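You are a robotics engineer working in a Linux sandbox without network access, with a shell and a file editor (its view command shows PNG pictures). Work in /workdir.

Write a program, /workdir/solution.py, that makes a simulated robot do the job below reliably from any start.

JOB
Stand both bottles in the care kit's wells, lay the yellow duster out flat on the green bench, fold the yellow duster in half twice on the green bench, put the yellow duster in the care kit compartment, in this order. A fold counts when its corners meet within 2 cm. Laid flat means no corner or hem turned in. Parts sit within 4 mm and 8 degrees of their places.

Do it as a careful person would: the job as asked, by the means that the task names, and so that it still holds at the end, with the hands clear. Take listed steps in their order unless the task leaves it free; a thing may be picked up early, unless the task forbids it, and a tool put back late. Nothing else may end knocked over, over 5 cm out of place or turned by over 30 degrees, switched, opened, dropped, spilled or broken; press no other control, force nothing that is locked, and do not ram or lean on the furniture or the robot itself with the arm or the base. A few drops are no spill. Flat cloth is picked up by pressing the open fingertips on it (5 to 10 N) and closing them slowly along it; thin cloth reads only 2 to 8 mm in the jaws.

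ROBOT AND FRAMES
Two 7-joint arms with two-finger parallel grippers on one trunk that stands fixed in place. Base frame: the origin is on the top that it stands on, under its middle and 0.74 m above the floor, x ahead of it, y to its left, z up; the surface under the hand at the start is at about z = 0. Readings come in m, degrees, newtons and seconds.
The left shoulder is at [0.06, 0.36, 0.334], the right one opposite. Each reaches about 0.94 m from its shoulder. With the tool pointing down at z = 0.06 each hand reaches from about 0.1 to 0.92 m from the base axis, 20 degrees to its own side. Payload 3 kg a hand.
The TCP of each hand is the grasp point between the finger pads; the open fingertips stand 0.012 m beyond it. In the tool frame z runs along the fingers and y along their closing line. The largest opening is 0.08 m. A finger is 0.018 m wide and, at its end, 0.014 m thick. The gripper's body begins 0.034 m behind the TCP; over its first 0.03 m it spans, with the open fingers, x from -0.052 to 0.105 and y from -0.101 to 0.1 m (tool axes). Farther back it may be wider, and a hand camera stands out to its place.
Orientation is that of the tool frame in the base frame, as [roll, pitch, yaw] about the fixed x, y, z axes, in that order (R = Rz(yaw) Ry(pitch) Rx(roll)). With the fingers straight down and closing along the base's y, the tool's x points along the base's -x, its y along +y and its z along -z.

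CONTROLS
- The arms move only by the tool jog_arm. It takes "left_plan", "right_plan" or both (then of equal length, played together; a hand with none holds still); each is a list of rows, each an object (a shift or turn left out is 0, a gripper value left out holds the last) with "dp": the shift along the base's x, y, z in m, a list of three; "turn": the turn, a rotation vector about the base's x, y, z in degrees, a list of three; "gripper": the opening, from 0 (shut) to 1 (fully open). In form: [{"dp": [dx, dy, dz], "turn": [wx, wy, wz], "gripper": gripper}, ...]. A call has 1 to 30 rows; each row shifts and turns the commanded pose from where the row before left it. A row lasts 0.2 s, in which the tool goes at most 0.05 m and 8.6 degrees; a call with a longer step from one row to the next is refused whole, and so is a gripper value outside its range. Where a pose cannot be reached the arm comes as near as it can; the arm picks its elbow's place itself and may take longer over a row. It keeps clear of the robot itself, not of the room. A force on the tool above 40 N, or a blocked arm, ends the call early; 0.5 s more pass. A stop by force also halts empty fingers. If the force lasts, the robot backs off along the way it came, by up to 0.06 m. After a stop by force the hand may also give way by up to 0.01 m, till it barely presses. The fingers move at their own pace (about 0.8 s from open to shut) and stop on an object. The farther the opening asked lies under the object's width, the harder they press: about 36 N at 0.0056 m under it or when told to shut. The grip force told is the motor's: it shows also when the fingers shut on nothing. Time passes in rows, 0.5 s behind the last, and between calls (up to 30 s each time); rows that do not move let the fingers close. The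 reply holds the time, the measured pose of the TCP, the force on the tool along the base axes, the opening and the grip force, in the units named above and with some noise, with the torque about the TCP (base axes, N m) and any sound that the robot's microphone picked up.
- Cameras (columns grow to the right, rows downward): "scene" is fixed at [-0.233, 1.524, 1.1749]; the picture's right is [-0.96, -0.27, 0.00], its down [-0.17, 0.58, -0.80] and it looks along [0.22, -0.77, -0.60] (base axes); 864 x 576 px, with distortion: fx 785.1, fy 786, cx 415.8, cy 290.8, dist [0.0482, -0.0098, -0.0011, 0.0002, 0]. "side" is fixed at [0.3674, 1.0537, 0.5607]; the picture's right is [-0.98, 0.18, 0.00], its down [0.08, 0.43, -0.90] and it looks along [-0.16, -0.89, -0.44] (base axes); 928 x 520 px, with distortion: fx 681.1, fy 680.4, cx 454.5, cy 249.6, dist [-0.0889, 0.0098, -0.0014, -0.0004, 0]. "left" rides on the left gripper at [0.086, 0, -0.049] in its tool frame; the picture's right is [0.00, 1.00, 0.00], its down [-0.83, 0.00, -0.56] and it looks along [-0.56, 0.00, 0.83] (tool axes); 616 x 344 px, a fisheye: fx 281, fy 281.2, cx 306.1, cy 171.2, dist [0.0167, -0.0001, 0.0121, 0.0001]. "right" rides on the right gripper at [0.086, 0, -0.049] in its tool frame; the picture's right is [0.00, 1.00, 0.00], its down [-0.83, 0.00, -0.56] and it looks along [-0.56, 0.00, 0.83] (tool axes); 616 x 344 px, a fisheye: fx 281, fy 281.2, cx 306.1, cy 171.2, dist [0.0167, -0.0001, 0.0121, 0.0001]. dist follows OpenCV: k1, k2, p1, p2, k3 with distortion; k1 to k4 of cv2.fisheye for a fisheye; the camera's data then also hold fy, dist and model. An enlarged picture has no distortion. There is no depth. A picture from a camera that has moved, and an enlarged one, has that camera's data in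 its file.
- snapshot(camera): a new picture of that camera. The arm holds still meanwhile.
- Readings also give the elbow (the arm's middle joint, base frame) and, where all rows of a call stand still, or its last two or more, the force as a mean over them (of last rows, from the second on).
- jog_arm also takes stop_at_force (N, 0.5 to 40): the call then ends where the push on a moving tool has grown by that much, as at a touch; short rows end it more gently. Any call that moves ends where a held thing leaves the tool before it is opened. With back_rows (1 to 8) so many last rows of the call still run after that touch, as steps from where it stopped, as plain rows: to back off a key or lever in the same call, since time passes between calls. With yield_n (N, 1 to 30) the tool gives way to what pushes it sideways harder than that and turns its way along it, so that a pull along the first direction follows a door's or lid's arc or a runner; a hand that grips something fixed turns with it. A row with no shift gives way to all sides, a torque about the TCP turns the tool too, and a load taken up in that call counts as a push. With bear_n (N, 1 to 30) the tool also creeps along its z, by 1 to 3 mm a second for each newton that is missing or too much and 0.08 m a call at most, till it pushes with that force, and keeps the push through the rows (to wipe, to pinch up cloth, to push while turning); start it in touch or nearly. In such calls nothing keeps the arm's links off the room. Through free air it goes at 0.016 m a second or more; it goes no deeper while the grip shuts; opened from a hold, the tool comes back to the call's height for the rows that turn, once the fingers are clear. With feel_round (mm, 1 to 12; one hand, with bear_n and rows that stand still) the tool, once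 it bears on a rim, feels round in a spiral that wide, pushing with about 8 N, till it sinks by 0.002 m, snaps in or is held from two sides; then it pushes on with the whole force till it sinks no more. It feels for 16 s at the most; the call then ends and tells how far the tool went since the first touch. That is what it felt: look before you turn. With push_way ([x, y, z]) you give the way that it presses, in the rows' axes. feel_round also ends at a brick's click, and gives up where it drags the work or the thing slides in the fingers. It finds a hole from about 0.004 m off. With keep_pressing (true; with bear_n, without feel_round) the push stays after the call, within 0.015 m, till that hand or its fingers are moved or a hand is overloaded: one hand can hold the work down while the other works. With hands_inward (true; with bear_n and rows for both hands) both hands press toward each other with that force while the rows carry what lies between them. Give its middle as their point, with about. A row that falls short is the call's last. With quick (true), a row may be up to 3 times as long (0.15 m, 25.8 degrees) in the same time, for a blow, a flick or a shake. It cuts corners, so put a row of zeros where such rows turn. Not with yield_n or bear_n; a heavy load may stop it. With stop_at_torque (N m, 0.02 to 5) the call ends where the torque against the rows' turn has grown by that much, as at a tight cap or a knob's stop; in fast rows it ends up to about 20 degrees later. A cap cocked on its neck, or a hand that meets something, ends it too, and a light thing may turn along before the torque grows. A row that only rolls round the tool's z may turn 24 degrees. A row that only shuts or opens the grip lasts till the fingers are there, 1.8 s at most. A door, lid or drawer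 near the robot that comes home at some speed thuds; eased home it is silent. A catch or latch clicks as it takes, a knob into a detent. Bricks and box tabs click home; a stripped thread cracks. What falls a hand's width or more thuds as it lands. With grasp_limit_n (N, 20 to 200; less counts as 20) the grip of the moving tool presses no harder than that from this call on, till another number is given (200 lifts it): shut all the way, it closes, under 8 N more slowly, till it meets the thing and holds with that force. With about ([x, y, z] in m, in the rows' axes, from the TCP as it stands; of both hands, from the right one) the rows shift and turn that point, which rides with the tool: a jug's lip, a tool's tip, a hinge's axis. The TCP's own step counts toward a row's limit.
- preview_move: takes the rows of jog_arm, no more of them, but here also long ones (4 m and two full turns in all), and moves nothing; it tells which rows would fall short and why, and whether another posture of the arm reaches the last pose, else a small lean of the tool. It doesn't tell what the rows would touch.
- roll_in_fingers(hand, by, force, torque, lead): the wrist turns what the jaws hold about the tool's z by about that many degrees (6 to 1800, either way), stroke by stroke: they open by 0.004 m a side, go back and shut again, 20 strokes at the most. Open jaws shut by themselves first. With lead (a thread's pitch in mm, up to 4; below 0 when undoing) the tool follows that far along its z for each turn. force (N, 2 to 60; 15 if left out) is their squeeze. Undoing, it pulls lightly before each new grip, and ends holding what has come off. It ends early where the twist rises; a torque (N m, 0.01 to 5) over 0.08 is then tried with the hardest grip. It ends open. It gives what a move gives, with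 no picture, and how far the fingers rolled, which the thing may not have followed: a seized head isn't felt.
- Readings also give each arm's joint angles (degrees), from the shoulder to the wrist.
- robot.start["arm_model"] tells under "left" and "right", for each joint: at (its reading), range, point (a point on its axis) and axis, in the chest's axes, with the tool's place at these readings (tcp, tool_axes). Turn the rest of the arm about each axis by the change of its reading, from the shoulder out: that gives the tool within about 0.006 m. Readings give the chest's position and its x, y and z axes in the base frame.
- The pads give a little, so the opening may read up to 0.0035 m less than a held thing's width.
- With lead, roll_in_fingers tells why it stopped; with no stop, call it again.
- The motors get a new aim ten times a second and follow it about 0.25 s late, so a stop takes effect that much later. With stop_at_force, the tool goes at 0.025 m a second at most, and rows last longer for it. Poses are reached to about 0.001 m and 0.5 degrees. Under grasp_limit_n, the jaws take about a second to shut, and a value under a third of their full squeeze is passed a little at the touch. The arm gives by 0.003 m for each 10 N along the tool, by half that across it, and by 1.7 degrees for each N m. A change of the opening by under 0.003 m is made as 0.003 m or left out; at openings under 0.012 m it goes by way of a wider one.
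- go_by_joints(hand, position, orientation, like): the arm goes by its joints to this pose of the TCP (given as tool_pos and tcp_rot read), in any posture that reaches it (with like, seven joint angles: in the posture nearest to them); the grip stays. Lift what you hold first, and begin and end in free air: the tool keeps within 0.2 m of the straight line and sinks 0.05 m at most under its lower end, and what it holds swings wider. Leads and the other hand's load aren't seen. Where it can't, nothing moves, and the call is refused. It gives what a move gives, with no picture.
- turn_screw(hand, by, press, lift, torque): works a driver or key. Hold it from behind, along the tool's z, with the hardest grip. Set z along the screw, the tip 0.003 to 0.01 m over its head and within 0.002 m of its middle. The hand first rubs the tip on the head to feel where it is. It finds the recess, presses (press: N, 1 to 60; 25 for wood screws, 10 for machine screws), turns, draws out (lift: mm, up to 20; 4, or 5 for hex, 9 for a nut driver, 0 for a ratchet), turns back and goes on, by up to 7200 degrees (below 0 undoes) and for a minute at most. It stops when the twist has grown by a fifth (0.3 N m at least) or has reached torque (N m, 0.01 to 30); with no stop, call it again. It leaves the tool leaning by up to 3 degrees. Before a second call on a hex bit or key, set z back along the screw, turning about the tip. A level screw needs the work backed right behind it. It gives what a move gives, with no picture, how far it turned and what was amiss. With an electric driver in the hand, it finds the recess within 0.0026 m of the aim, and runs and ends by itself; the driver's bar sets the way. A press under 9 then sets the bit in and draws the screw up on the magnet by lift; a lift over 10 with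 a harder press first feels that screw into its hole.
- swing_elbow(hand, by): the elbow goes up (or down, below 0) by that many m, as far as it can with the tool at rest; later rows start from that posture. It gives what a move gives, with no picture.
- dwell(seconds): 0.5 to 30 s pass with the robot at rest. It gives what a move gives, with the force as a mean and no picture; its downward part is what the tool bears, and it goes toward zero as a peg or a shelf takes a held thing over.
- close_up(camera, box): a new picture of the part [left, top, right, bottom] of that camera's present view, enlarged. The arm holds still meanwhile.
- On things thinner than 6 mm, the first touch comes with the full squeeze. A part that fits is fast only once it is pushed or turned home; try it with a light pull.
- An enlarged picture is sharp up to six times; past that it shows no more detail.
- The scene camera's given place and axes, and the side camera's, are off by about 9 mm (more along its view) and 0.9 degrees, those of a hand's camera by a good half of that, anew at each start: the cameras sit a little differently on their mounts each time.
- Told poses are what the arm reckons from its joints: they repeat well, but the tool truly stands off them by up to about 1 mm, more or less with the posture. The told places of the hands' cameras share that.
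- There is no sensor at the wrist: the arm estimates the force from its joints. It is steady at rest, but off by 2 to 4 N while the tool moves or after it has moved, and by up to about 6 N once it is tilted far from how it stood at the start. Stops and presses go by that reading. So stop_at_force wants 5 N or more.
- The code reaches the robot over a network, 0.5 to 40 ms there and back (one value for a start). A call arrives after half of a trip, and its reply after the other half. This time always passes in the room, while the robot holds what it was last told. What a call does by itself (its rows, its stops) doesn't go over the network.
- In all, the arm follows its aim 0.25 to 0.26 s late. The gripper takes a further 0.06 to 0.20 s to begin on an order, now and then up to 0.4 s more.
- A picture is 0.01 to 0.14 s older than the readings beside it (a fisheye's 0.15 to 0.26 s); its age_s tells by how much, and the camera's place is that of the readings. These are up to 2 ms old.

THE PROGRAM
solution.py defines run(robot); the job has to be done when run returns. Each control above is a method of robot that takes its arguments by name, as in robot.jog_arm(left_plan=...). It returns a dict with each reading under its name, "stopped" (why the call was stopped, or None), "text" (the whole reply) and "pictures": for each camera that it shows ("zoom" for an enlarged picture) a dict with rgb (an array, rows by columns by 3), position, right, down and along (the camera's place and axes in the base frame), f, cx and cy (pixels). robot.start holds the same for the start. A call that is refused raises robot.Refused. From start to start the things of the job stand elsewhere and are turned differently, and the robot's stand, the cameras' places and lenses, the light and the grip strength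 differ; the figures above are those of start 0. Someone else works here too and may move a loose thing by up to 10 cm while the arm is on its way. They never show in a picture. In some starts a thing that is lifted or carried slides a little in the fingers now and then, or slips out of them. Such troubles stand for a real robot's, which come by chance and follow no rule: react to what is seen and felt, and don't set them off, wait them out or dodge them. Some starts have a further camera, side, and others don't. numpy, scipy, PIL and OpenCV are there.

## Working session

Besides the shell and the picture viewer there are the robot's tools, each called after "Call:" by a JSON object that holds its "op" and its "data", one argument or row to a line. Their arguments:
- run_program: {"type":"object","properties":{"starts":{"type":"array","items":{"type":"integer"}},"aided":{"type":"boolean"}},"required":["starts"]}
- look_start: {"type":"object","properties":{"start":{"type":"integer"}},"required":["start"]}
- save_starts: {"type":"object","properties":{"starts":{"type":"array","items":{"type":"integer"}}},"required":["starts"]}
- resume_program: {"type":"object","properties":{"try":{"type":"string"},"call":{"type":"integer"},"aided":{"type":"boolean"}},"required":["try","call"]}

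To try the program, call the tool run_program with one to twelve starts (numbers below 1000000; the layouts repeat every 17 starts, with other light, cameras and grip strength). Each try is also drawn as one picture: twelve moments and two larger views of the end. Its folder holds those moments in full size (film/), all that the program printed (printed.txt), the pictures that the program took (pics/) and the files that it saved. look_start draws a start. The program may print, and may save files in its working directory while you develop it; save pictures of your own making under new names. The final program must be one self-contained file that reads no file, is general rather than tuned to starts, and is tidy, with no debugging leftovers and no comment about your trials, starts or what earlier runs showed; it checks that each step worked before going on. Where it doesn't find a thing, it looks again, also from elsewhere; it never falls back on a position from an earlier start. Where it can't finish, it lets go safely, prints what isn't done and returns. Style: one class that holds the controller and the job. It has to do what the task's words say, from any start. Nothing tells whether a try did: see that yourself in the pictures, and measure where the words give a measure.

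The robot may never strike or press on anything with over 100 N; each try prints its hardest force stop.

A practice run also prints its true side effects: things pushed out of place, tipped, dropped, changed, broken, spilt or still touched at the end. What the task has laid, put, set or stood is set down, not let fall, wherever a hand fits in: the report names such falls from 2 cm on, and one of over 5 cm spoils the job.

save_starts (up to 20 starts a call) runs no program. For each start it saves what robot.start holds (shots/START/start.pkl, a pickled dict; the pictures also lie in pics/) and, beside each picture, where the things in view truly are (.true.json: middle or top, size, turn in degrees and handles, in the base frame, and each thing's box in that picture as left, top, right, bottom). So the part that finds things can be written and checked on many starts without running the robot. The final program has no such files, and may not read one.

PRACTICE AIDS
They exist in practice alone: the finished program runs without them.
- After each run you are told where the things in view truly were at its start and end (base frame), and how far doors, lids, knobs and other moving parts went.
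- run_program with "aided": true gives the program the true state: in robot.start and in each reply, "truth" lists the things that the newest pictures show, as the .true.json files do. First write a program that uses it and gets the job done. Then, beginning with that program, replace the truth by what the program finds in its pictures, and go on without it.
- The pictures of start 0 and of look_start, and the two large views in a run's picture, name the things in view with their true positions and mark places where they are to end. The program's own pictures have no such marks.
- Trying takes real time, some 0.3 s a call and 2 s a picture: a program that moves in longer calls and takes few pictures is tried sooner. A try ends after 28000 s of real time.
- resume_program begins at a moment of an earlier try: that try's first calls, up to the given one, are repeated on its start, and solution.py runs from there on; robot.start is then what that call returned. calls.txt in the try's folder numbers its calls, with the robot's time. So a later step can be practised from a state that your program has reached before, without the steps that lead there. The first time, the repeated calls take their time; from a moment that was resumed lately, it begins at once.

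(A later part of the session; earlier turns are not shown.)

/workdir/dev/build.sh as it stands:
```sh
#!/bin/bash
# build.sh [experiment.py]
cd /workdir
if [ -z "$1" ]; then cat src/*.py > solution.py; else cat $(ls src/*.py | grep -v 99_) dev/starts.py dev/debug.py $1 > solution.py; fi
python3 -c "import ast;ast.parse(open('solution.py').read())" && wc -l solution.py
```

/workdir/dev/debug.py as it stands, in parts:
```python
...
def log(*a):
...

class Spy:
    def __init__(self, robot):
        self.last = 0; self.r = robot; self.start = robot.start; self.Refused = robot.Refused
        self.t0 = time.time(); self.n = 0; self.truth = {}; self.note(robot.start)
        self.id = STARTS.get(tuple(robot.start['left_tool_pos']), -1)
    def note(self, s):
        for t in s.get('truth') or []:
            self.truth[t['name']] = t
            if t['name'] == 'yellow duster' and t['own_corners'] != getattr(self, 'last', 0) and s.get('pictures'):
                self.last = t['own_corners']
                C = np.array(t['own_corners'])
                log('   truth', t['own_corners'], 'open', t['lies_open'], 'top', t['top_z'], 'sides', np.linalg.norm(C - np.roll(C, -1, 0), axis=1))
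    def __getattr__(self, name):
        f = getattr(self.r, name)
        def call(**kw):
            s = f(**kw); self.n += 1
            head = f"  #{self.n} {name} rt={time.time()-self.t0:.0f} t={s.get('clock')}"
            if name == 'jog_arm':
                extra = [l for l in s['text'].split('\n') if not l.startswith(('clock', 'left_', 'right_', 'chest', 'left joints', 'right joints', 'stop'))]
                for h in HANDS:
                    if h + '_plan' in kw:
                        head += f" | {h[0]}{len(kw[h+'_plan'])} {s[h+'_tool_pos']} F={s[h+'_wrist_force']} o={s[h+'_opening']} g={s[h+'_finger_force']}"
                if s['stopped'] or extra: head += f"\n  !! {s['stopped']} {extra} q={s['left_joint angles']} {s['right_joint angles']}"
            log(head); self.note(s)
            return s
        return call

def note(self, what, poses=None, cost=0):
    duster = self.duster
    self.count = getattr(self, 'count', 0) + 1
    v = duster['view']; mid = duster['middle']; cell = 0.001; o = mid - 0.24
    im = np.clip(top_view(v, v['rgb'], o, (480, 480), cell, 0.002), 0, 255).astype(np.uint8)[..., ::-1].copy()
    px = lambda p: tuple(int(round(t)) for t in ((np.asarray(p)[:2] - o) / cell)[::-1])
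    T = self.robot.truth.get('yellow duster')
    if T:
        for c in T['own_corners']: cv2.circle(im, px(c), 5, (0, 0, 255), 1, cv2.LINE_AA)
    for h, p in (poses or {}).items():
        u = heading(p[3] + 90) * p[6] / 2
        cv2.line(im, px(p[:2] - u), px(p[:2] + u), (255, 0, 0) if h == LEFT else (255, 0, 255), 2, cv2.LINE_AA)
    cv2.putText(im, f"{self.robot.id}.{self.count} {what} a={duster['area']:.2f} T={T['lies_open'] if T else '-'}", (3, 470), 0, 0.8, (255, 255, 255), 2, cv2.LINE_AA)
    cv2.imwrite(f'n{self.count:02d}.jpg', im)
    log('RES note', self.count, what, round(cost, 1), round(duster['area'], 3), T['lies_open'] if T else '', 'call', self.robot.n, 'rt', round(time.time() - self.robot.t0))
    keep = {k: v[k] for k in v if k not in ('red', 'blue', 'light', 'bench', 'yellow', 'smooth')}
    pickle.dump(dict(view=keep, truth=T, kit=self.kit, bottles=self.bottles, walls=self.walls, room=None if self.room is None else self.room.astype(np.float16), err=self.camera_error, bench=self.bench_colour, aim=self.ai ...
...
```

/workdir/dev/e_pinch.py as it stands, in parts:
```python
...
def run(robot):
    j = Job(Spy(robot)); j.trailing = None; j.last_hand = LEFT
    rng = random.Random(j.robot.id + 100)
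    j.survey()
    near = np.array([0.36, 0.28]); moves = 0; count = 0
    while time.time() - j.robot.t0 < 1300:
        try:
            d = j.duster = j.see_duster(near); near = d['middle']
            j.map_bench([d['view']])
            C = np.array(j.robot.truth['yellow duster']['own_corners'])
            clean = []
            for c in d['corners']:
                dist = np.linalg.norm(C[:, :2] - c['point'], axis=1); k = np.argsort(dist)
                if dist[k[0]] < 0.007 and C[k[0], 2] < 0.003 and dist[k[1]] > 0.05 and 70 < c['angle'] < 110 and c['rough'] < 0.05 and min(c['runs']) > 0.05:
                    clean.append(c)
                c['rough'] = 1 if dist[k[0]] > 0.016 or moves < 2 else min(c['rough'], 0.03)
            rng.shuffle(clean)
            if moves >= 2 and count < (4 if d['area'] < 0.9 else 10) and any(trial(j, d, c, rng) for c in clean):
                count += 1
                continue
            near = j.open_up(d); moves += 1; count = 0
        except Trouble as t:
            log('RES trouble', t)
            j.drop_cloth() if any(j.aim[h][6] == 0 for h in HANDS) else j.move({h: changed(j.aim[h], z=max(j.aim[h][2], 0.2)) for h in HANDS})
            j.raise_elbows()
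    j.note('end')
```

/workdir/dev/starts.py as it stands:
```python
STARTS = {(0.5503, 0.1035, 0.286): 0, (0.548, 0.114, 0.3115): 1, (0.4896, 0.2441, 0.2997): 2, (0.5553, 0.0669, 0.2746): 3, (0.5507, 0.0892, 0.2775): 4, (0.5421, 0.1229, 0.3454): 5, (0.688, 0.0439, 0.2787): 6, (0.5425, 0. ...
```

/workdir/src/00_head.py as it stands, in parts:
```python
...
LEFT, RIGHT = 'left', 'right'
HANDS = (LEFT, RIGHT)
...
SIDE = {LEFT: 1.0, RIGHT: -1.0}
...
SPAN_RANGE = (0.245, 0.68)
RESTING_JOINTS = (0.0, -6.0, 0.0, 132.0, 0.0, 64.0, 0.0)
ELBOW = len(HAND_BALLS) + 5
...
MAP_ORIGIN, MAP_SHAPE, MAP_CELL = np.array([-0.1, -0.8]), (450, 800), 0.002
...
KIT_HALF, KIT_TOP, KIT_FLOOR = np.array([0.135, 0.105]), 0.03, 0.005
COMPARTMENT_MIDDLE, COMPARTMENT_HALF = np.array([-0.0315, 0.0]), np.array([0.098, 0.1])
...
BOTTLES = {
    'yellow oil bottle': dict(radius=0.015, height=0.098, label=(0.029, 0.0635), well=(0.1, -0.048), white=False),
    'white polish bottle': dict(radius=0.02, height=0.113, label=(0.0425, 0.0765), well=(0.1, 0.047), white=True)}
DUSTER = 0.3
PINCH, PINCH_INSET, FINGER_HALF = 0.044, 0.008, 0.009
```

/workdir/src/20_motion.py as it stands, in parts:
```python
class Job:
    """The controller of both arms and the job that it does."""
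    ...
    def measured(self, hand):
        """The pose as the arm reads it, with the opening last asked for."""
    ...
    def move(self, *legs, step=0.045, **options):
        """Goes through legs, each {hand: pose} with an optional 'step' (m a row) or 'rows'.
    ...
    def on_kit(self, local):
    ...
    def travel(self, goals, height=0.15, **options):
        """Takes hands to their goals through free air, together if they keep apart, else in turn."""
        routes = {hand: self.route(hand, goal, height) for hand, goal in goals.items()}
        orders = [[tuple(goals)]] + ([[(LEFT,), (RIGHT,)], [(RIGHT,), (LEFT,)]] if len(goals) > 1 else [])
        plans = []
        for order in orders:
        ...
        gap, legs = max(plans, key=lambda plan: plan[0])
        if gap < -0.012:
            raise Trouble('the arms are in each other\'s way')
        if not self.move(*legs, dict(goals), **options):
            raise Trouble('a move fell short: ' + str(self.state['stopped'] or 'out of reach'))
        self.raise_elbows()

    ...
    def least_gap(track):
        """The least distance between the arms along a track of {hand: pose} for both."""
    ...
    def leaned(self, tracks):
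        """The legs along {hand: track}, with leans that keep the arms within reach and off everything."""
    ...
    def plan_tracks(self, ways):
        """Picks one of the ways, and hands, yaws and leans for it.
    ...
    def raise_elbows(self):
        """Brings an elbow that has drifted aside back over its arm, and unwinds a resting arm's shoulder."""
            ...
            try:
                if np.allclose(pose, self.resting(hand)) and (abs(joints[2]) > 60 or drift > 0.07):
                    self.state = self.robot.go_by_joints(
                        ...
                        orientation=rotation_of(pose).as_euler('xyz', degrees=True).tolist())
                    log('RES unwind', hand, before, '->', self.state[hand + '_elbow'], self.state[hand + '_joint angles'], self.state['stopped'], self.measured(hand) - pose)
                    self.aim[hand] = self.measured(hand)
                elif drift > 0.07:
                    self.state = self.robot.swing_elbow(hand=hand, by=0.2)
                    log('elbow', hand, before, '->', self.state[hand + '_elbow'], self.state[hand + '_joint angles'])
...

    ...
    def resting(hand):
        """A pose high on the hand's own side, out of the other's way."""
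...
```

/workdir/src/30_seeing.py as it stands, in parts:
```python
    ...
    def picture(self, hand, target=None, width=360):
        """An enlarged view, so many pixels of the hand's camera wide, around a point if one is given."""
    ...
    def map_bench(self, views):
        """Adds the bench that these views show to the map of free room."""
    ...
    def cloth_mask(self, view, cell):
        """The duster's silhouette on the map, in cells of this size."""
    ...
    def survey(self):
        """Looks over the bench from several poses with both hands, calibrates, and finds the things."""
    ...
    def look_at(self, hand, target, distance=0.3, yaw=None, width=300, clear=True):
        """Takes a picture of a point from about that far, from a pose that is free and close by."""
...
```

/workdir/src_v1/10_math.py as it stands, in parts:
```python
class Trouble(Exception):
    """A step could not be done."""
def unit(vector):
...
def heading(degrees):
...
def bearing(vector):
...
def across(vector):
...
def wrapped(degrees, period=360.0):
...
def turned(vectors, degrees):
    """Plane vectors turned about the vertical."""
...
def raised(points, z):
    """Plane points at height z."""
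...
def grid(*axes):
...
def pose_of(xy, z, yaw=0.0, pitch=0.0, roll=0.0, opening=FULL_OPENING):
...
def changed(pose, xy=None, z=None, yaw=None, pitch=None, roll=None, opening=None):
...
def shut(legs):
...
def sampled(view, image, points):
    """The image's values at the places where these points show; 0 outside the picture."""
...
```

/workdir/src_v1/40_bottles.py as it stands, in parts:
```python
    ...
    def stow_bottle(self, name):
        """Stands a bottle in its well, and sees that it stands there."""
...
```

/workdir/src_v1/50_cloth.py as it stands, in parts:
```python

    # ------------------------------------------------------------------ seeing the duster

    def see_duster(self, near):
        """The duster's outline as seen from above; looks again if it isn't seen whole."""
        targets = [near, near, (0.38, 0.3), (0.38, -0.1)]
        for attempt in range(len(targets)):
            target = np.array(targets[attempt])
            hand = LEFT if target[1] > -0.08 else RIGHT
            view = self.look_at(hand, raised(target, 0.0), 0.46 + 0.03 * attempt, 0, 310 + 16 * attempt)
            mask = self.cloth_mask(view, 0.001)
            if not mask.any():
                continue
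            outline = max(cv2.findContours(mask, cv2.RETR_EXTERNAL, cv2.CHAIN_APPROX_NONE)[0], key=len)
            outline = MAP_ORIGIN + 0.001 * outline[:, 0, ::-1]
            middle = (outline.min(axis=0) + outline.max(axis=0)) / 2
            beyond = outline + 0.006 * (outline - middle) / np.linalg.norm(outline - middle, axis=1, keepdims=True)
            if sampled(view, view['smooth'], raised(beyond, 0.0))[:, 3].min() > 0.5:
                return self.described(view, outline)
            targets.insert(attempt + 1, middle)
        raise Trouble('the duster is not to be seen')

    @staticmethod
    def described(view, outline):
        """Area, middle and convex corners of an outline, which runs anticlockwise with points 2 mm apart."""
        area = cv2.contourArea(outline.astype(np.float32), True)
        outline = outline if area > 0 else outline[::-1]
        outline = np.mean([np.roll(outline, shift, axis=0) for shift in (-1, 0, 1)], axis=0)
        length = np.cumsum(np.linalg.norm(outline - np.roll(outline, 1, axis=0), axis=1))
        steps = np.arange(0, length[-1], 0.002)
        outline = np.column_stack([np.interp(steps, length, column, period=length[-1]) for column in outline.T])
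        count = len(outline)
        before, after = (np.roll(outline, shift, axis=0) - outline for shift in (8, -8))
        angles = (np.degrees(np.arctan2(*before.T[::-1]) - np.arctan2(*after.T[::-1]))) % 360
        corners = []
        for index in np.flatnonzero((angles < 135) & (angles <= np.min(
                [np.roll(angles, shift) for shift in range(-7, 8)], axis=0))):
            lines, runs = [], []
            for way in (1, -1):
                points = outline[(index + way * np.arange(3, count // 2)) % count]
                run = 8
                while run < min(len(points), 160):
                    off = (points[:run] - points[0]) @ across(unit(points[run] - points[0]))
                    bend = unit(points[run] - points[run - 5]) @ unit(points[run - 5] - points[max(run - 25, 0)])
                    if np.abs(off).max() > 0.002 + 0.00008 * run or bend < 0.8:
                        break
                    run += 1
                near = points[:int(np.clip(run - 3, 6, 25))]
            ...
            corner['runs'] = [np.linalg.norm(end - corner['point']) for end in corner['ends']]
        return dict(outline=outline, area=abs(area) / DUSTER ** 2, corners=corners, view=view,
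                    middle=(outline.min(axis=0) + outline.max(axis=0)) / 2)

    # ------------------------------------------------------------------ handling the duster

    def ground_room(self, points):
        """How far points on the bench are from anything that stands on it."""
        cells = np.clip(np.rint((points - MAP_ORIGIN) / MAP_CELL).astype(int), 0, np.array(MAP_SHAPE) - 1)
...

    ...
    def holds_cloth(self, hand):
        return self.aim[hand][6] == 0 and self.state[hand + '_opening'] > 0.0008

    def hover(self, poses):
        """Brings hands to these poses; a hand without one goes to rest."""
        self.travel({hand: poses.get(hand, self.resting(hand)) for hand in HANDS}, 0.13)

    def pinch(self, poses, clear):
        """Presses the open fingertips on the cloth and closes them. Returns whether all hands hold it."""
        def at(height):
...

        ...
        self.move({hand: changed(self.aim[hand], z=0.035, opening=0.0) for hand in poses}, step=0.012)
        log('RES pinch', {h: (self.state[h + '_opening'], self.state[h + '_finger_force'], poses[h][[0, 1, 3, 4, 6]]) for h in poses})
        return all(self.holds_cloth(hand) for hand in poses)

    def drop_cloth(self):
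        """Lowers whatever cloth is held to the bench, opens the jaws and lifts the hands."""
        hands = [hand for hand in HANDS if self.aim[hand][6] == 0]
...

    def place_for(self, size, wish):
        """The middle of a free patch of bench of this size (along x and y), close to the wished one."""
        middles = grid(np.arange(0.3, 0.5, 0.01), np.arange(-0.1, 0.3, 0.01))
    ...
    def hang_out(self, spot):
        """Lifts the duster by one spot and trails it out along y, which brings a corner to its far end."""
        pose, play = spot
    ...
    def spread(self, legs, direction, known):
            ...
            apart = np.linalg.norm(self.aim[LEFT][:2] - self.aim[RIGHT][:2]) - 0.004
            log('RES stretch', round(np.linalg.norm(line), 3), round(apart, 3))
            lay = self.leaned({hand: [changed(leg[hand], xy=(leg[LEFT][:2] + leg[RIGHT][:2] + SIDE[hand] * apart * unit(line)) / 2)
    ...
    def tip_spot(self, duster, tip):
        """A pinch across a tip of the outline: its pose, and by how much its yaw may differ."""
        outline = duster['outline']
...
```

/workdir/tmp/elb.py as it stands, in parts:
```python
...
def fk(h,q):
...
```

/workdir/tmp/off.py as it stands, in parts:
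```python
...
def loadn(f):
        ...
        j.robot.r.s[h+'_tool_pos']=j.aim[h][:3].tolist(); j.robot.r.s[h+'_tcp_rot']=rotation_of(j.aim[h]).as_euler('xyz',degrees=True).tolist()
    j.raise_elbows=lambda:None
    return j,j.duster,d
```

```bash
cd /workdir; python3 - <<'E'
import sys; sys.path[:0]=['/workdir/tmp']
from elb import *
from scipy.optimize import least_squares
for h,sg in (('left',1),('right',-1)):
    Rg=R.from_euler('y',10,degrees=True)*R.from_euler('y',180,degrees=True)
    def f(x):
        q=[x[0],x[1],0,x[2],x[3],x[4],x[5]]; P,T=fk(h,q)
        return np.r_[P[7]-[0.5,0.37*sg,0.3],(T-Rg.as_matrix().T).ravel()]
    r=least_squares(f,[0,-6,132,0,64,0]); print(h,r.x,r.cost)
E
python3 - <<'E'
s=open('/workdir/src/50_cloth.py').read()
i=s.index('    @staticmethod\n    def described'); j=s.index('    # ------------------------------------------------------------------ handling')
described=s[i:j]
open('/workdir/src/50_duster.py','w').write('''
    # ------------------------------------------------------------------ seeing the duster

    def see_duster(self):
        """The duster's outline as seen from above; looks again, also from elsewhere, if it isn't seen whole."""
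        targets = [self.duster_place, self.duster_place, (0.38, 0.3), (0.38, -0.1), self.kit[:2], (0.3, 0.1)]
        for attempt in range(8):
            target = np.array(targets[attempt % len(targets)])
            hand = LEFT if target[1] > -0.08 else RIGHT
            view = self.look_at(hand, raised(target, 0.0), 0.46 + 0.03 * min(attempt, 2), 0, 310 + 16 * min(attempt, 2))
            mask = self.cloth_mask(view, 0.001)
            if not mask.any():
                continue
            outline = max(cv2.findContours(mask, cv2.RETR_EXTERNAL, cv2.CHAIN_APPROX_NONE)[0], key=len)
            outline = MAP_ORIGIN + 0.001 * outline[:, 0, ::-1]
            self.duster_place = middle = (outline.min(axis=0) + outline.max(axis=0)) / 2
            beyond = outline + 0.006 * (outline - middle) / np.linalg.norm(outline - middle, axis=1, keepdims=True)
            if sampled(view, view['smooth'], raised(beyond, 0.0))[:, 3].min() > 0.5:
                self.map_bench([view])
                self.duster = self.described(view, outline)
                return self.duster
            targets.insert(attempt + 1, middle)
        raise Trouble('the duster is not to be seen')

'''+described.replace("""        return dict(outline=outline, area=abs(area) / DUSTER ** 2, corners=corners, view=view,
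                    middle=(outline.min(axis=0) + outline.max(axis=0)) / 2)
""","""        frame = cv2.boxPoints(cv2.minAreaRect(outline.astype(np.float32))).astype(float)
        frame = frame if cv2.contourArea(frame.astype(np.float32), True) > 0 else frame[::-1]
        size = np.sort(np.linalg.norm(frame[:2] - frame[1:3], axis=1))
        return dict(outline=outline, area=abs(area) / DUSTER ** 2, corners=corners, view=view, frame=frame, size=size,
                    fill=abs(area) / size.prod(), middle=frame.mean(axis=0))
""")+'''    @staticmethod
    def corner_in(view, point, outward):
        """Where the corner that is expected at a point lies; its two edges face these outward directions."""
        steps = np.arange(-0.055, 0.04, 0.001) + 0.0005
        places = raised(point + grid(steps, steps) @ outward, 0.002)
        cloth = sampled(view, view['yellow'].astype(np.float32), places).reshape(len(steps), -1)
        seen = sampled(view, view['smooth'], places)[:, 3].reshape(cloth.shape) > 0.5
        edges = np.zeros(2)
        for axis in (0, 1, 0, 1):
            band = (steps > edges[1 - axis] - 0.04) & (steps < edges[1 - axis] - 0.008)
            lines, known = (np.moveaxis(image, axis, 1)[band] for image in (cloth, seen))
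            if not band.any():
                return None
            edges[axis] = np.median(steps[-1] - 0.001 * ((lines < 0.5) & known).sum(axis=1))
        return point + edges @ outward if np.abs(edges).max() < 0.03 else None

    def corners_seen(self, expected, forward):
        """{hand: corner} of the hem that faces forward, each seen by its hand; None if one isn't there."""
        middle, corners = np.mean(list(expected.values()), axis=0), {}
        for hand, point in expected.items():
            aside = across(forward) * np.sign(across(forward) @ (point - middle))
            corners[hand] = self.corner_in(self.picture(hand, raised(point, 0.0), 240), point, np.array([forward, aside]))
        log('RES seen', {h: None if c is None else c - expected[h] for h, c in corners.items()})
        return None if any(corner is None for corner in corners.values()) else corners
''')
E
rm src/50_cloth.py
cat > src/60_cloth.py <<'E'

    # ------------------------------------------------------------------ handling the duster

    def ground_room(self, points):
        """How far points on the bench are from anything that stands on it."""
        cells = np.clip(np.rint((points - MAP_ORIGIN) / MAP_CELL).astype(int), 0, np.array(MAP_SHAPE) - 1)
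        off_kit = np.maximum(np.abs(turned(points - self.kit[:2], -self.kit[2])) - KIT_HALF, 0)
        return np.minimum(self.room[cells[..., 0], cells[..., 1]], np.linalg.norm(off_kit, axis=-1))

    def place_for(self, size, wish):
        """The middle of a free patch of bench of this size (along x and y), close to the wished one."""
        middles = grid(np.arange(0.3, 0.5, 0.01), np.arange(-0.1, 0.3, 0.01))
        patch = grid(*(np.linspace(-length / 2, length / 2, 12) for length in size))
        room = self.ground_room(middles[:, None] + patch).min(axis=1)
        return middles[np.argmin(np.linalg.norm(middles - wish, axis=1) + 5 * np.maximum(0.085 - room, 0))]

    def touch_height(self, pose):
        """The TCP's height when the fingertips touch the bare bench, or the kit's floor."""
        inside = np.all(np.abs(turned(pose[:2] - self.kit[:2], -self.kit[2])) < KIT_HALF)
        return 0.012 * np.cos(np.radians(pose[4])) + 0.007 * abs(np.sin(np.radians(pose[4]))) + KIT_FLOOR * inside

    def above(self, poses, height):
        """These poses with the fingertips at a height over the ground."""
        return {hand: changed(pose, z=self.touch_height(pose) + height) for hand, pose in poses.items()}

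    def holds_cloth(self, hand):
        return self.aim[hand][6] == 0 and self.state[hand + '_opening'] > 0.0008

    def hover(self, poses):
        """Brings hands to these poses; a hand without one goes to rest."""
        self.travel({hand: poses.get(hand, self.resting(hand)) for hand in HANDS}, 0.13)

    def press(self, poses, clear, depth):
        """Lowers each hand from a clear height till it meets the cloth, and presses it in by depth."""
        self.move(self.above(poses, clear))
        near, floor = self.above(poses, min(clear, 0.008)), self.above(poses, 0.0003)
        for hand in poses:
            self.move({hand: near[hand], 'step': 0.005}, {hand: floor[hand], 'step': 0.002}, stop_at_force=7)
        log('touch', {h: round(self.measured(h)[2] - self.touch_height(poses[h]), 4) for h in poses})
        pressed = {hand: changed(pose, z=max(self.measured(hand)[2] - depth, pose[2])) for hand, pose in floor.items()}
        self.move(pressed)
        return pressed

    def pinch(self, poses, clear):
        """Presses the open fingertips on the cloth and closes them. Returns whether all hands hold it."""
        empty = dict(poses)
        for attempt in range(3):
            pressed = self.press(empty, clear, 0.003)
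            for _ in range(3):
                if self.move(*shut([pressed]), {'rows': 1}):
                    break
                pressed = {hand: changed(pose, z=pose[2] + 0.001) for hand, pose in pressed.items()}
            log('RES pinch', attempt, {h: (self.state[h + '_opening'], self.state[h + '_finger_force'], empty[h][[0, 1, 3, 4, 6]]) for h in empty})
            empty = {hand: pose for hand, pose in empty.items() if not self.holds_cloth(hand)}
            if not empty:
                return True
            self.move(*shut([self.above(empty, clear)]))
            for hand, pose in empty.items():
                inward = heading(pose[3] + 90)
                empty[hand] = changed(pose, xy=pose[:2] + 0.006 * inward * np.sign(inward @ (self.duster_place - pose[:2])),
                                      opening=pose[6] + 0.012)
            self.move(self.above(empty, clear), {'rows': 2})
        return False

    def unpinch(self, poses, forward, width, clear=0.012):
        """Sets the held cloth down at these poses; the leading fingers then wipe the pinched pleat out forward."""
        self.move(*shut([self.above({hand: changed(pose, xy=pose[:2] + 0.008 * forward) for hand, pose in poses.items()},
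                                    clear + 0.003)]), step=0.015)
        pressed = self.press(shut([poses])[0], clear, 0.002)
        self.move(*({hand: changed(pose, xy=pose[:2] + forward * width / 2 * share, opening=width * share)
                     for hand, pose in pressed.items()} for share in (1 / 3, 2 / 3, 1)), {'rows': 2})
        self.move({hand: changed(self.aim[hand], z=0.08, opening=width) for hand in poses})

    def drop_cloth(self):
        """Lowers whatever cloth is held to the bench, opens the jaws and lifts the hands."""
        hands = [hand for hand in HANDS if self.aim[hand][6] == 0 or self.aim[hand][2] < 0.08]
        if hands:
            low, high = self.leaned({hand: [changed(self.aim[hand], z=z) for z in (0.024, 0.1)] for hand in hands})
            self.move(low)
            self.move(*({hand: changed(pose, opening=0.04) for hand, pose in leg.items()} for leg in (low, high)))

    @staticmethod
    def carry_tracks(poses, turn, path, apart):
        """Tracks that lift the cloth at these poses, turn it, and take the middle of the hands along a path."""
        centre = np.mean([pose[:2] for pose in poses], axis=0)
        top = path[0][2]
        stops = [(centre + (path[0][:2] - centre) * share, z, share, None)
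                 for share, z in ((0, 0.014), (0, 0.1), (0.33, 0.7 * top), (0.66, top), (1, top))]
        stops += [(point[:2], point[2], 1, apart) for point in path[1:]]
        return [np.array([changed(pose, z=z, yaw=pose[3] + turn * share, xy=xy + turned(
            pose[:2] - centre if width is None else unit(pose[:2] - centre) * width / 2, turn * share))
            for xy, z, share, width in stops]) for pose in poses]

    @staticmethod
    def trailing_path(end, forward, length):
        """The path on which cloth of this hanging length is trailed out behind the hands."""
        return [raised(end - forward * (length + 0.06) * back, z) for back, z in (
            (1, length + 0.07), (0.88, length + 0.025), (0.5, length / 2 + 0.03), (0.15, 0.07), (0, 0.024))]

    # ------------------------------------------------------------------ laying the duster flat

    def tip_spot(self, duster, tip):
        """A pinch across a tip of the outline: its pose, and by how much its yaw may differ."""
        outline = duster['outline']
        inward = unit(outline[np.linalg.norm(outline - tip, axis=1) < 0.05].mean(axis=0) - tip)
        return pose_of(tip + 0.018 * inward, 0.014, bearing(inward), opening=0.05), 35

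    @staticmethod
    def corner_spot(point, along, inward, inset=PINCH_INSET):
        """A pinch in a corner, for carrying the hem that runs along from it."""
        return pose_of(point + (inset + PINCH / 2) * inward + (FINGER_HALF + 0.001) * along, 0.014,
                       bearing(inward) - 90, opening=PINCH), 0

    def hang_out(self, spot):
        """Lifts the duster by one spot and trails it out along y, which brings a corner to its far end."""
        pose, play = spot
        middle = self.place_for((0.16, 0.46), (0.4, 0.16))
        ways = [(0, self.carry_tracks([pose], 0, self.trailing_path(middle + 0.23 * forward, forward, 0.38), None), [play])
                for forward in np.array([[0, 1], [0, -1]])]
        cost, _, legs = self.plan_tracks(ways)
        if cost > 14:
            return False
        self.note('hang', legs[0], cost)
        self.hover(legs[1])
        if self.pinch(legs[0], 0.03):
            self.move(*shut(legs[1:]))
            self.duster_place = middle
        self.drop_cloth()
        return True

    def spread(self, spots, inward, what):
        """Lifts the duster by two spots, stretches it between the hands and trails it out on the bench."""
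        poses, plays = zip(*spots)
        line = poses[0][:2] - poses[1][:2]
        widest, length = (0.39, 0.21) if inward is None else (0.285, 0.26)
        apart = max(min(np.linalg.norm(line) + 0.05, widest), np.linalg.norm(line))
        ways, courses = [], []
        for angle, side in itertools.product(range(0, 360, 180 if inward is None else 90), (1, -1)):
            turn, forward = wrapped(angle + 90 * side - bearing(line)), heading(angle)
            if abs(turn) < 120 and (inward is None or turned(inward, turn) @ forward < 0):
                middle = self.place_for(np.abs(forward) * (length + 0.05) + np.abs(across(forward)) * (apart + 0.02), (0.39, 0.06))
                path = self.trailing_path(middle + forward * (length / 2 - 0.02), forward, length)
                ways.append((abs(turn) / 90, self.carry_tracks(poses, turn, path, apart), plays))
                courses.append((middle, forward))
        cost, index, legs = self.plan_tracks(ways)
        log('  option', what, round(cost, 2))
        if cost > 14:
            return False
        self.note(what, legs[0], cost)
        self.hover(legs[1])
        if self.pinch(legs[0], 0.012) and self.move(*shut(legs[1:5])):
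            self.duster_place, forward = courses[index]
            self.raise_elbows()
            legs = self.stretched(shut(legs[5:]), widest + 0.03)
            if self.move(*legs, step=0.035) and inward is not None:
                self.unpinch(legs[-1], forward, PINCH + 0.012)
        self.drop_cloth()
        return True

    def stretched(self, legs, widest):
        """Draws the hands apart till the cloth is taut. Returns the legs with the hands that far apart."""
        line = self.aim[LEFT][:2] - self.aim[RIGHT][:2]
        wider = unit(line) * np.clip((widest - np.linalg.norm(line)) / 2, 0.003, 0.05)
        self.move({hand: changed(self.aim[hand], xy=self.aim[hand][:2] + SIDE[hand] * wider) for hand in HANDS},
                  step=0.003, stop_at_force=6)
        apart = np.linalg.norm(self.aim[LEFT][:2] - self.aim[RIGHT][:2]) - 0.004
        log('RES stretch', round(np.linalg.norm(line), 3), round(apart, 3), self.state['left_wrist_force'], self.state['right_wrist_force'])
        return self.leaned({hand: [changed(leg[hand], xy=(leg[LEFT][:2] + leg[RIGHT][:2] + SIDE[hand] * apart * unit(line)) / 2)
                                   for leg in legs] for hand in HANDS})

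    @staticmethod
    def merit(corner):
        """How much (up to 1) a corner of the outline looks like one of the duster's own, lying smooth."""
        return (1 - abs(corner['angle'] - 90) / 40 - corner['blunt'] / 0.012 - corner['rough'] / 0.08
                - max(0, 0.05 - min(corner['runs'])) / 0.05)

    def hem_options(self, duster):
        """(merit, two spots, direction into the cloth) of the hems by which the duster can be lifted."""
        options, outline = [], duster['outline']
        for corner, side in itertools.product(duster['corners'], (0, 1)):
            if self.merit(corner) < 0 or corner['runs'][side] < 0.1:
                continue
            along = unit(corner['ends'][side] - corner['point'])
            inward = across(along) * (1, -1)[side]
            offsets = outline - corner['point']
            reach = np.where(np.abs(offsets @ inward) < 0.025 + 0.12 * offsets @ along, offsets @ along, 0)
            end, length = outline[np.argmax(reach)], reach.max()
            if not 0.2 < length < 0.335:
                continue
            spot = self.corner_spot(corner['point'], along, corner['sides'][1 - side])
            mate = min(duster['corners'], key=lambda other: np.linalg.norm(other['point'] - end))
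            if np.linalg.norm(mate['point'] - end) < 0.03 and self.merit(mate) > 0 and length > 0.27:
                options.append((1 + self.merit(corner) + self.merit(mate),
                                [spot, self.corner_spot(mate['point'], -along, mate['sides'][side])], inward, 'corners'))
            else:
                options.append((self.merit(corner) - abs(length - 0.29) / 0.1, [spot, self.tip_spot(duster, end)], inward, 'hem'))
        if duster['area'] > 0.72:
            nearest = [outline[np.argmin(np.linalg.norm(outline - point, axis=1))] for point in duster['frame']]
            missing = np.linalg.norm(nearest - duster['frame'], axis=1)
            for one, other in ((0, 1), (1, 2), (2, 3), (3, 0)):
                along = unit(duster['frame'][other] - duster['frame'][one])
                spots = [self.corner_spot(nearest[index], way * along, across(along)) for index, way in ((one, 1), (other, -1))]
                options.append((0.5 - (missing[one] + missing[other]) / 0.05, spots, across(along), 'frame'))
        return options

    def is_flat(self, duster):
        """Whether the outline is a full square with four sharp corners."""
        missing = [np.linalg.norm(duster['outline'] - point, axis=1).min() for point in duster['frame']]
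        log('flat?', duster['size'], round(duster['fill'], 3), np.array(missing))
        return duster['size'][0] > 0.275 and np.ptp(duster['size']) < 0.014 and duster['fill'] > 0.94 and max(missing) < 0.014

    def lay_flat(self):
        """Lifts the duster and trails it out, by ever better spots, till it lies flat."""
        best, stalled, hung = 0.0, 0, False
        for _ in range(30):
            duster = self.see_duster()
            if self.is_flat(duster):
                return duster
            best, stalled = (duster['area'], 0) if duster['area'] > min(best + 0.04, 0.75) else (best, stalled + 1)
            outline = duster['outline'][::2]
            apart = np.linalg.norm(outline[:, None] - outline, axis=2)
            tips = [self.tip_spot(duster, outline[index]) for index in np.unravel_index(np.argmax(apart), apart.shape)]
            options = sorted(self.hem_options(duster), key=lambda option: self.chance.normal(-option[0], 0.1))[:4]
            if hung and apart.max() > 0.25:
                options.append((0, tips, None, 'tips'))
            hung = stalled > 2 or not any(self.spread(*option[1:]) for option in options)
            if hung:
                spots = [self.tip_spot(duster, point) for point in self.chance.choice(outline, 6)]
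                spots = spots if stalled > 1 else sorted(tips, key=lambda spot: -spot[0][1]) + spots
                any(self.hang_out(spot) for spot in spots)
                best = 0.0
        raise Trouble('the duster does not lie flat')
E
cat > src/70_fold.py <<'E'

    # ------------------------------------------------------------------ folding the duster

    def plan_fold(self, duster, angles, direct):
        """Legs that lift a hem and bring it over the middle, the hands' corners, and where they are to land."""
        frame, ways, plans = duster['frame'], [], []
        for one, other in ((0, 1), (1, 2), (2, 3), (3, 0)):
            along, width = unit(frame[other] - frame[one]), np.linalg.norm(frame[other] - frame[one])
            inward, length = across(along), np.linalg.norm(frame[one] - frame[one - 1])
            if length < width - 0.05:
                continue
            poses = [self.corner_spot(frame[index], way * along, inward)[0] for index, way in ((one, 1), (other, -1))]
            apart = np.linalg.norm(poses[0][:2] - poses[1][:2])
            upper = length / 2 - PINCH - PINCH_INSET
            for angle in angles:
                forward = heading(angle)
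                if direct:
                    if inward @ forward < 0.7:
                        continue
                    forward, turn = inward, 0
                    hem = (frame[one] + frame[other]) / 2 + inward * (length - PINCH / 2)
                    path = [raised(hem - forward * back, z) for back, z in (
                        (length / 2, upper + 0.012), (length / 2 - 0.7 * upper, 0.5 * upper + 0.012), (length / 2 - upper, 0.024))]
                    tracks = self.carry_tracks(poses, 0, path, apart)
                    for track in tracks:
                        track[2, 2], track[3, 2] = 0.7 * upper + 0.012, 0.92 * upper + 0.012
                    look = 4
                else:
                    turn = wrapped(angle - bearing(-inward))
                    if abs(turn) > 120:
                        continue
                    size = np.abs(forward) * (length / 2 + 0.03) + np.abs(across(forward)) * width
                    hem = self.place_for(size, (0.39, 0.04)) + forward * length / 4
                    hang = length - PINCH - PINCH_INSET
                    path = [raised(hem - forward * back, z) for back, z in (
                        (-0.035, hang + 0.05), (0.0, hang + 0.005), (length / 2 + 0.01, upper + 0.025),
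                        (length / 2 - 0.6 * upper, 0.55 * upper + 0.015), (length / 2 - upper, 0.024))]
                    tracks = self.carry_tracks(poses, turn, path, apart)
                    look = 6
                ways.append((abs(turn) / 60, tracks, (0, 0)))
                aside = turned(along, turn) * width / 2
                plans.append((frame[[one, other]], inward, [hem - aside, hem + aside], forward, look))
        cost, index, legs = self.plan_tracks(ways)
        self.note('fold', legs[0], cost)
        corners, inward, targets, forward, look = plans[index]
        return legs, dict(zip(legs[0], corners)), inward, dict(zip(legs[0], targets)), forward, look

    def fold(self, duster, angles, variant):
        """Folds the duster in half, toward one of these bearings."""
        direct = variant['mode'] == 'direct'
        legs, corners, inward, targets, forward, look = self.plan_fold(duster, angles, direct)
        self.hover(legs[1])
        seen = self.corners_seen(corners, -inward)
        if seen is None:
            return False
        if not self.pinch({hand: changed(pose, xy=pose[:2] + seen[hand] - corners[hand]) for hand, pose in legs[0].items()}, 0.012):
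            return self.drop_cloth()
        line = np.subtract(*(self.aim[hand][:2] for hand in legs[0]))
        wider = (np.linalg.norm(line) - np.linalg.norm(np.subtract(*(pose[:2] for pose in legs[0].values())))) / 2
        for leg in legs:
            first, second = leg.values()
            shift = wider * unit(first[:2] - second[:2])
            first[:2], second[:2] = first[:2] + shift, second[:2] - shift
        if not self.move(*shut(legs[2 if direct else 1:5]), step=0.03) or not self.move(*shut(legs[5:look + 1] or legs[look:look + 1]), {'rows': 1}, step=0.025):
            return self.drop_cloth()
        self.duster_place = np.mean(list(targets.values()), axis=0) - 0.075 * forward
        seen = self.corners_seen(targets, forward) or targets
        drift = np.mean([seen[hand] - targets[hand] for hand in seen], axis=0)
        shift = {hand: forward * (forward @ (seen[hand] - targets[hand]) + variant['ahead']) + drift - forward * (forward @ drift) for hand in seen}
        legs = [{hand: changed(pose, xy=pose[:2] + shift[hand], opening=0.0) for hand, pose in leg.items()} for leg in legs[look + 1:]]
        self.move(*legs, step=0.02)
        if direct:
            self.brush_out(legs[-1], forward, variant)
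        else:
            self.unpinch(legs[-1], forward, PINCH + 0.012, 0.015)
        return True

    def brush_out(self, poses, forward, variant):
        low = self.press(poses, 0.015, 0.0)
        low = {hand: changed(pose, z=pose[2] + variant['lift'], opening=variant['gap']) for hand, pose in low.items()}
        swept = {hand: changed(pose, xy=pose[:2] + variant['sweep'] * forward) for hand, pose in low.items()}
        self.move(low, {'rows': 1}, {**swept, 'step': 0.01}, {hand: changed(pose, z=0.08) for hand, pose in swept.items()})
        self.loose = None

    # ------------------------------------------------------------------ putting the duster away

    def put_away(self, duster, corner, variant):
        """Lifts the folded duster by the corner in which its own four meet and trails it into the compartment."""
        inward, diagonal = unit(duster['middle'] - corner), np.linalg.norm(duster['size'])
        held = PINCH + PINCH_INSET + 0.006
        pose = pose_of(corner + (held - PINCH / 2) * inward, 0.014, bearing(inward) - 90, opening=PINCH)
        middle, ways, courses = self.on_kit(COMPARTMENT_MIDDLE), [], []
        for angle in self.kit[2] + np.arange(45, 360, 90):
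            forward, turn = heading(angle), wrapped(angle - bearing(-inward))
            end, hang = middle + forward * (diagonal / 2 - held), diagonal - held
            path = [raised(end - forward * back, z) for back, z in (
                (hang, hang + 0.16), (hang, hang + 0.03), (hang / 2, hang / 2 + 0.035), (0, 0.045), (0, 0.029))]
            ways.append((abs(turn) / 200, self.carry_tracks([pose], turn, path, None), [0]))
            courses.append(forward)
        cost, index, legs = self.plan_tracks(ways)
        self.note('away', legs[0], cost)
        self.hover(legs[1])
        if self.pinch(legs[0], 0.02) and self.move(*shut(legs[1:5]), step=0.03):
            self.duster_place = middle
            if self.move(*shut(legs[5:-1]), step=0.025):
                self.unpinch(legs[-1], courses[index], PINCH + 0.004, 0.022)
        self.drop_cloth()
E
cat > dev/e_fold.py <<'E'
import random
def report(j, what, variant):
    C = np.array(j.robot.truth['yellow duster']['own_corners'])
    D = np.linalg.norm(C[:, None] - C, axis=2) * 1000
    log('RES RESULT', what, variant, 'd01 d23 | d12 d30 | d02 d13', np.round([D[0, 1], D[2, 3], D[1, 2], D[3, 0], D[0, 2], D[1, 3]]), j.duster['size'], round(j.duster['fill'], 2))
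    j.note(what)
    return C

def run(robot):
    j = Job(Spy(robot))
    rng = random.Random(j.robot.id + 100)
    j.survey()
    count = j.robot.id
    while time.time() - j.robot.t0 < 1300:
        try:
            d = j.lay_flat()
            j.note('FLAT')
            count += 1
            V = dict(mode='towel', ahead=0.0) if count % 2 else dict(mode='direct', ahead=0.0, lift=rng.choice([0.001, 0.004]), gap=rng.choice([0.013, 0.025]), sweep=0.055)
            j.fold(d, (90, 270), V); d = j.see_duster(); report(j, 'F1' + V['mode'][0], V)
            if not (0.11 < d['size'][0] < 0.2 and d['size'][1] > 0.25): continue
            j.fold(d, (0, 180), V); d = j.see_duster(); C = report(j, 'F2' + V['mode'][0], V)
            if not d['size'][1] < 0.21: continue
            j.put_away(d, min(d['frame'], key=lambda p: np.linalg.norm(p - C[:, :2].mean(axis=0))), V)
            d = j.see_duster(); report(j, 'PUT', V)
            break
        except Trouble as t:
            log('RES trouble', t)
            j.drop_cloth()
            j.raise_elbows()
E
python3 - <<'E'
p='/workdir/dev/debug.py'; s=open(p).read()
s=s.replace("""    duster = self.duster
""","""    duster = self.duster
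    if time.time() - self.robot.t0 > LIMIT and what in ('hang', 'tips', 'hem', 'corners', 'frame'): raise SystemExit
""").replace("def note(self, what,","LIMIT = 1300\ndef note(self, what,")
s=s.replace("raise SystemExit","raise TimeUp").replace("class Spy:","class TimeUp(Exception): pass\nclass Spy:")
s=s.replace("""            self.truth[t['name']] = t
""","""            was = self.truth.get(t['name'])
            if was and 'duster' not in t['name'] and 'centre' in t and np.linalg.norm(np.subtract(t['centre'], was['centre'])) > 0.003:
                log('RES MOVED', t['name'], was['centre'], t['centre'], t.get('tilt'))
            self.truth[t['name']] = t
""")
open(p,'w').write(s)
p='/workdir/dev/e_fold.py'; s=open(p).read()
s=s.replace("        except Trouble as t:","        except TimeUp:\n            break\n        except Trouble as t:")
open(p,'w').write(s)
p='/workdir/tmp/off.py'; s=open(p).read()
s=s.replace("    j.raise_elbows=lambda:None\n","    j.raise_elbows=lambda:None; j.duster_place=j.duster['middle']\n")
open(p,'w').write(s)
E
dev/build.sh dev/e_fold.py
cat > tmp/off3.py <<'E'
from off import *
for f in ('012_start6/n17','012_start6/n15','012_start0/n14','012_start5/n22','012_start2/n02','012_start2/n03','012_start2/n01'):
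    j,d,_=loadn(f'/workdir/runs/{f}.pkl'); t=time.time()
    print(f,j.is_flat(d),d['size'],d['fill'],[(o[3],round(o[0],2)) for o in j.hem_options(d)])
    n=[0]
    def see():
        n[0]+=1
        if n[0]>2: raise TimeUp
        return d
    j.see_duster=see
    try: j.lay_flat()
    except TimeUp: pass
    print('   t',time.time()-t)
j,d,_=loadn('/workdir/runs/012_start6/n17.pkl')
fr=d['frame']
for k in range(4): print(fr[k], j.corner_in(d['view'],fr[k]+[0.01,-0.012],np.array([unit(fr[k]-fr[k-1]),unit(fr[k]-fr[(k+1)%4])])))
j.corners_seen=lambda e,f:e
for V in (dict(mode='towel',ahead=0),dict(mode='direct',ahead=0,lift=0.001,gap=0.013,sweep=0.05)):
    j.fold(d,(90,270),V)
    h=dict(d,frame=np.array([[0.54,0.1],[0.24,0.1],[0.24,-0.05],[0.54,-0.05]]))
    j.fold(h,(0,180),V)
h=dict(d,frame=np.array([[0.45,0.1],[0.3,0.1],[0.3,-0.05],[0.45,-0.05]]),size=np.array([.15,.15]),middle=np.array([0.375,0.025]))
for k in range(4): j.put_away(h,h['frame'][k],V)
E
cd tmp; python3 off3.py; grep -E "note|option" log.txt | tr '\n' ';' | cut -c1-2500
```

```text
left [ -1.21 -10.63 133.75  -0.23  66.89  -1.1 ] 1.4554576584077493e-12
right [ -1.22 -10.64 133.76  -0.23  66.88  -1.11] 1.4164795613791662e-12
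1408 solution.py
012_start6/n17 True [0.315 0.317] 0.9714990091950199 [('hem', np.float64(0.23)), ('corners', np.float64(1.92)), ('hem', np.float64(0.17)), ('corners', np.float64(1.82)), ('hem', np.float64(-0.01)), ('corners', np.float64(1.92)), ('hem', np.float64(0.31)), ('frame', np.float64(0.14)), ('frame', np.float64(0.12)), ('frame', np.float64(0.1)), ('frame', np.float64(0.12))]
   t 0.0014121532440185547
012_start6/n15 False [0.313 0.317] 0.9181449096100383 [('hem', np.float64(0.32)), ('hem', np.float64(0.44)), ('hem', np.float64(0.12)), ('hem', np.float64(0.07)), ('hem', np.float64(0.35)), ('frame', np.float64(-0.0)), ('frame', np.float64(0.12)), ('frame', np.float64(0.02)), ('frame', np.float64(-0.09))]
   t 1.139066219329834
012_start0/n14 False [0.31 0.32] 0.919860003109799 [('hem', np.float64(0.29)), ('hem', np.float64(0.5)), ('hem', np.float64(0.24)), ('corners', np.float64(1.96)), ('frame', np.float64(-0.6)), ('frame', np.float64(-0.13)), ('frame', np.float64(0.17)), ('frame', np.float64(-0.31))]
   t 0.4892880916595459
012_start5/n22 False [0.311 0.318] 0.9486033162533517 [('hem', np.float64(0.24)), ('hem', np.float64(0.32)), ('hem', np.float64(0.12)), ('frame', np.float64(-0.02)), ('frame', np.float64(0.12)), ('frame', np.float64(-0.22)), ('frame', np.float64(-0.36))]
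   t 1.2269303798675537
012_start2/n02 False [0.167 0.34 ] 0.6874269082798982 []
   t 0.46645617485046387
012_start2/n03 False [0.212 0.358] 0.5851047188373133 [('hem', np.float64(0.32))]
   t 0.5988788604736328
012_start2/n01 False [0.109 0.216] 0.6834759265814165 []
   t 0.30234670639038086
[0.233 0.217] [0.238 0.215]
[ 0.233 -0.1  ] [ 0.234 -0.098]
[ 0.548 -0.1  ] [ 0.545 -0.094]
[0.548 0.217] [0.542 0.213]
  option hem 3.3;RES note 1 hem 3.3 1.012 0.94 call 0 rt 1;  option hem 3.3;RES note 2 hem 3.3 1.012 0.94 call 16 rt 1;  option corners 0.64;RES note 1 corners 0.6 1.014 0.93 call 0 rt 0;  option corners 0.64;RES note 2 corners 0.6 1.014 0.93 call 16 rt 1;  option hem 3.68;RES note 1 hem 3.7 1.041 0.95 call 0 rt 1;  option hem 3.68;RES note 2 hem 3.7 1.041 0.95 call 16 rt 1;RES note 1 hang 0.5 0.435 0.41 call 0 rt 0;  option tips 2.56;RES note 2 tips 2.6 0.435 0.41 call 9 rt 1;  option hem 1.97;RES note 1 hem 2.0 0.495 0.46 call 0 rt 0;  option hem 1.97;RES note 2 hem 2.0 0.495 0.46 call 16 rt 1;RES note 1 hang 1.1 0.178 0.18 call 0 rt 0;RES note 2 hang 1.1 0.178 0.18 call 9 rt 0;RES note 1 fold 0.3 1.078 1.0 call 0 rt 0;RES note 2 fold 1.6 1.078 1.0 call 16 rt 1;Traceback (most recent call last):
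  File "/workdir/tmp/off3.py", line 21, in <module>
    j.fold(h,(0,180),V)
    ~~~~~~^^^^^^^^^^^^^
  File "/workdir/solution.py", line 1260, in fold
    self.hover(legs[1])
    ~~~~~~~~~~^^^^^^^^^
  File "/workdir/solution.py", line 1007, in hover
    self.travel({hand: poses.get(hand, self.resting(hand)) for hand in HANDS}, 0.13)
    ~~~~~~~~~~~^^^^^^^^^^^^^^^^^^^^^^^^^^^^^^^^^^^^^^^^^^^^^^^^^^^^^^^^^^^^^^^^^^^^^
  File "/workdir/solution.py", line 384, in travel
    raise Trouble('the arms are in each other\'s way')
solution.Trouble: the arms are in each other's way
```

```bash
cd /workdir; python3 - <<'E'
p='src/00_head.py'; s=open(p).read()
s=s.replace("(0.0, -6.0, 0.0, 132.0, 0.0, 64.0, 0.0)","(-1.0, -11.0, 0.0, 134.0, 0.0, 67.0, -1.0)")
open(p,'w').write(s)
p='src/20_motion.py'; s=open(p).read()
s=s.replace("""        if gap < -0.012:
            raise Trouble('the arms are in each other\\'s way')
""","""        if gap < -0.008:
            away = [hand for hand in goals if not np.allclose(self.aim[hand], self.resting(hand)) and self.aim[hand][6] > 0]
            if len(goals) < 2 or not away:
                raise Trouble('the arms are in each other\\'s way')
            hand = max(away, key=lambda hand: self.least_gap([self.aim, {**self.aim, hand: self.resting(hand)}]))
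            log('RES via rest', hand, gap)
            self.travel({hand: self.resting(hand)}, height)
            return self.travel(goals, height, **options)
""")
s=s.replace("not np.allclose(self.aim[hand], self.resting(hand)) and","not self.rests(hand) and")
s=s.replace("if np.allclose(pose, self.resting(hand)) and","if self.rests(hand) and")
s+='''
    def rests(self, hand):
        return np.allclose(self.aim[hand], self.resting(hand), atol=0.01)
'''
s=s.replace("""self.state['stopped'], self.measured(hand) - pose)
                    self.aim[hand] = self.measured(hand)
""","""self.state['stopped'], self.measured(hand) - pose)
                    if self.state['stopped']:
                        self.aim[hand] = self.measured(hand)
""")
open(p,'w').write(s)
p='src/60_cloth.py'; s=open(p).read()
s=s.replace("options.append((0.5 - (missing[one]","options.append((1.1 - (missing[one]")
open(p,'w').write(s)
E
dev/build.sh dev/e_fold.py; cd tmp; python3 off3.py | tail -1; grep -E "note|via" log.txt | tail -9| tr '\n' ';' | cut -c1-2500; cd ..; python3 - <<'E'
import re
s=open('/workdir/dev/debug.py').read()
print('LIMIT' in s, 'TimeUp' in s)
E
```

```text
1418 solution.py
[0.548 0.217] [0.542 0.213]
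RES note 1 fold 0.3 1.078 1.0 call 0 rt 0;RES note 2 fold 1.6 1.078 1.0 call 16 rt 1;RES via rest left -0.020238298474651813;RES note 3 fold 0.3 1.078 1.0 call 33 rt 1;RES note 4 fold 1.5 1.078 1.0 call 48 rt 1;RES note 5 away 2.5 1.078 1.0 call 63 rt 1;RES note 6 away 3.0 1.078 1.0 call 76 rt 1;RES note 7 away 3.1 1.078 1.0 call 89 rt 2;RES note 8 away 3.5 1.078 1.0 call 102 rt 2;
True True
```

```bash
cd /workdir; python3 - <<'E'
p='dev/e_fold.py'; s=open(p).read()
s=s.replace("    count = j.robot.id\n","""    count = j.robot.id
    for name in BOTTLES:
        try: j.stow_bottle(name)
        except Trouble as t: log('RES trouble', t)
""")
open(p,'w').write(s)
E
dev/build.sh dev/e_fold.py
```

```text
1421 solution.py
```

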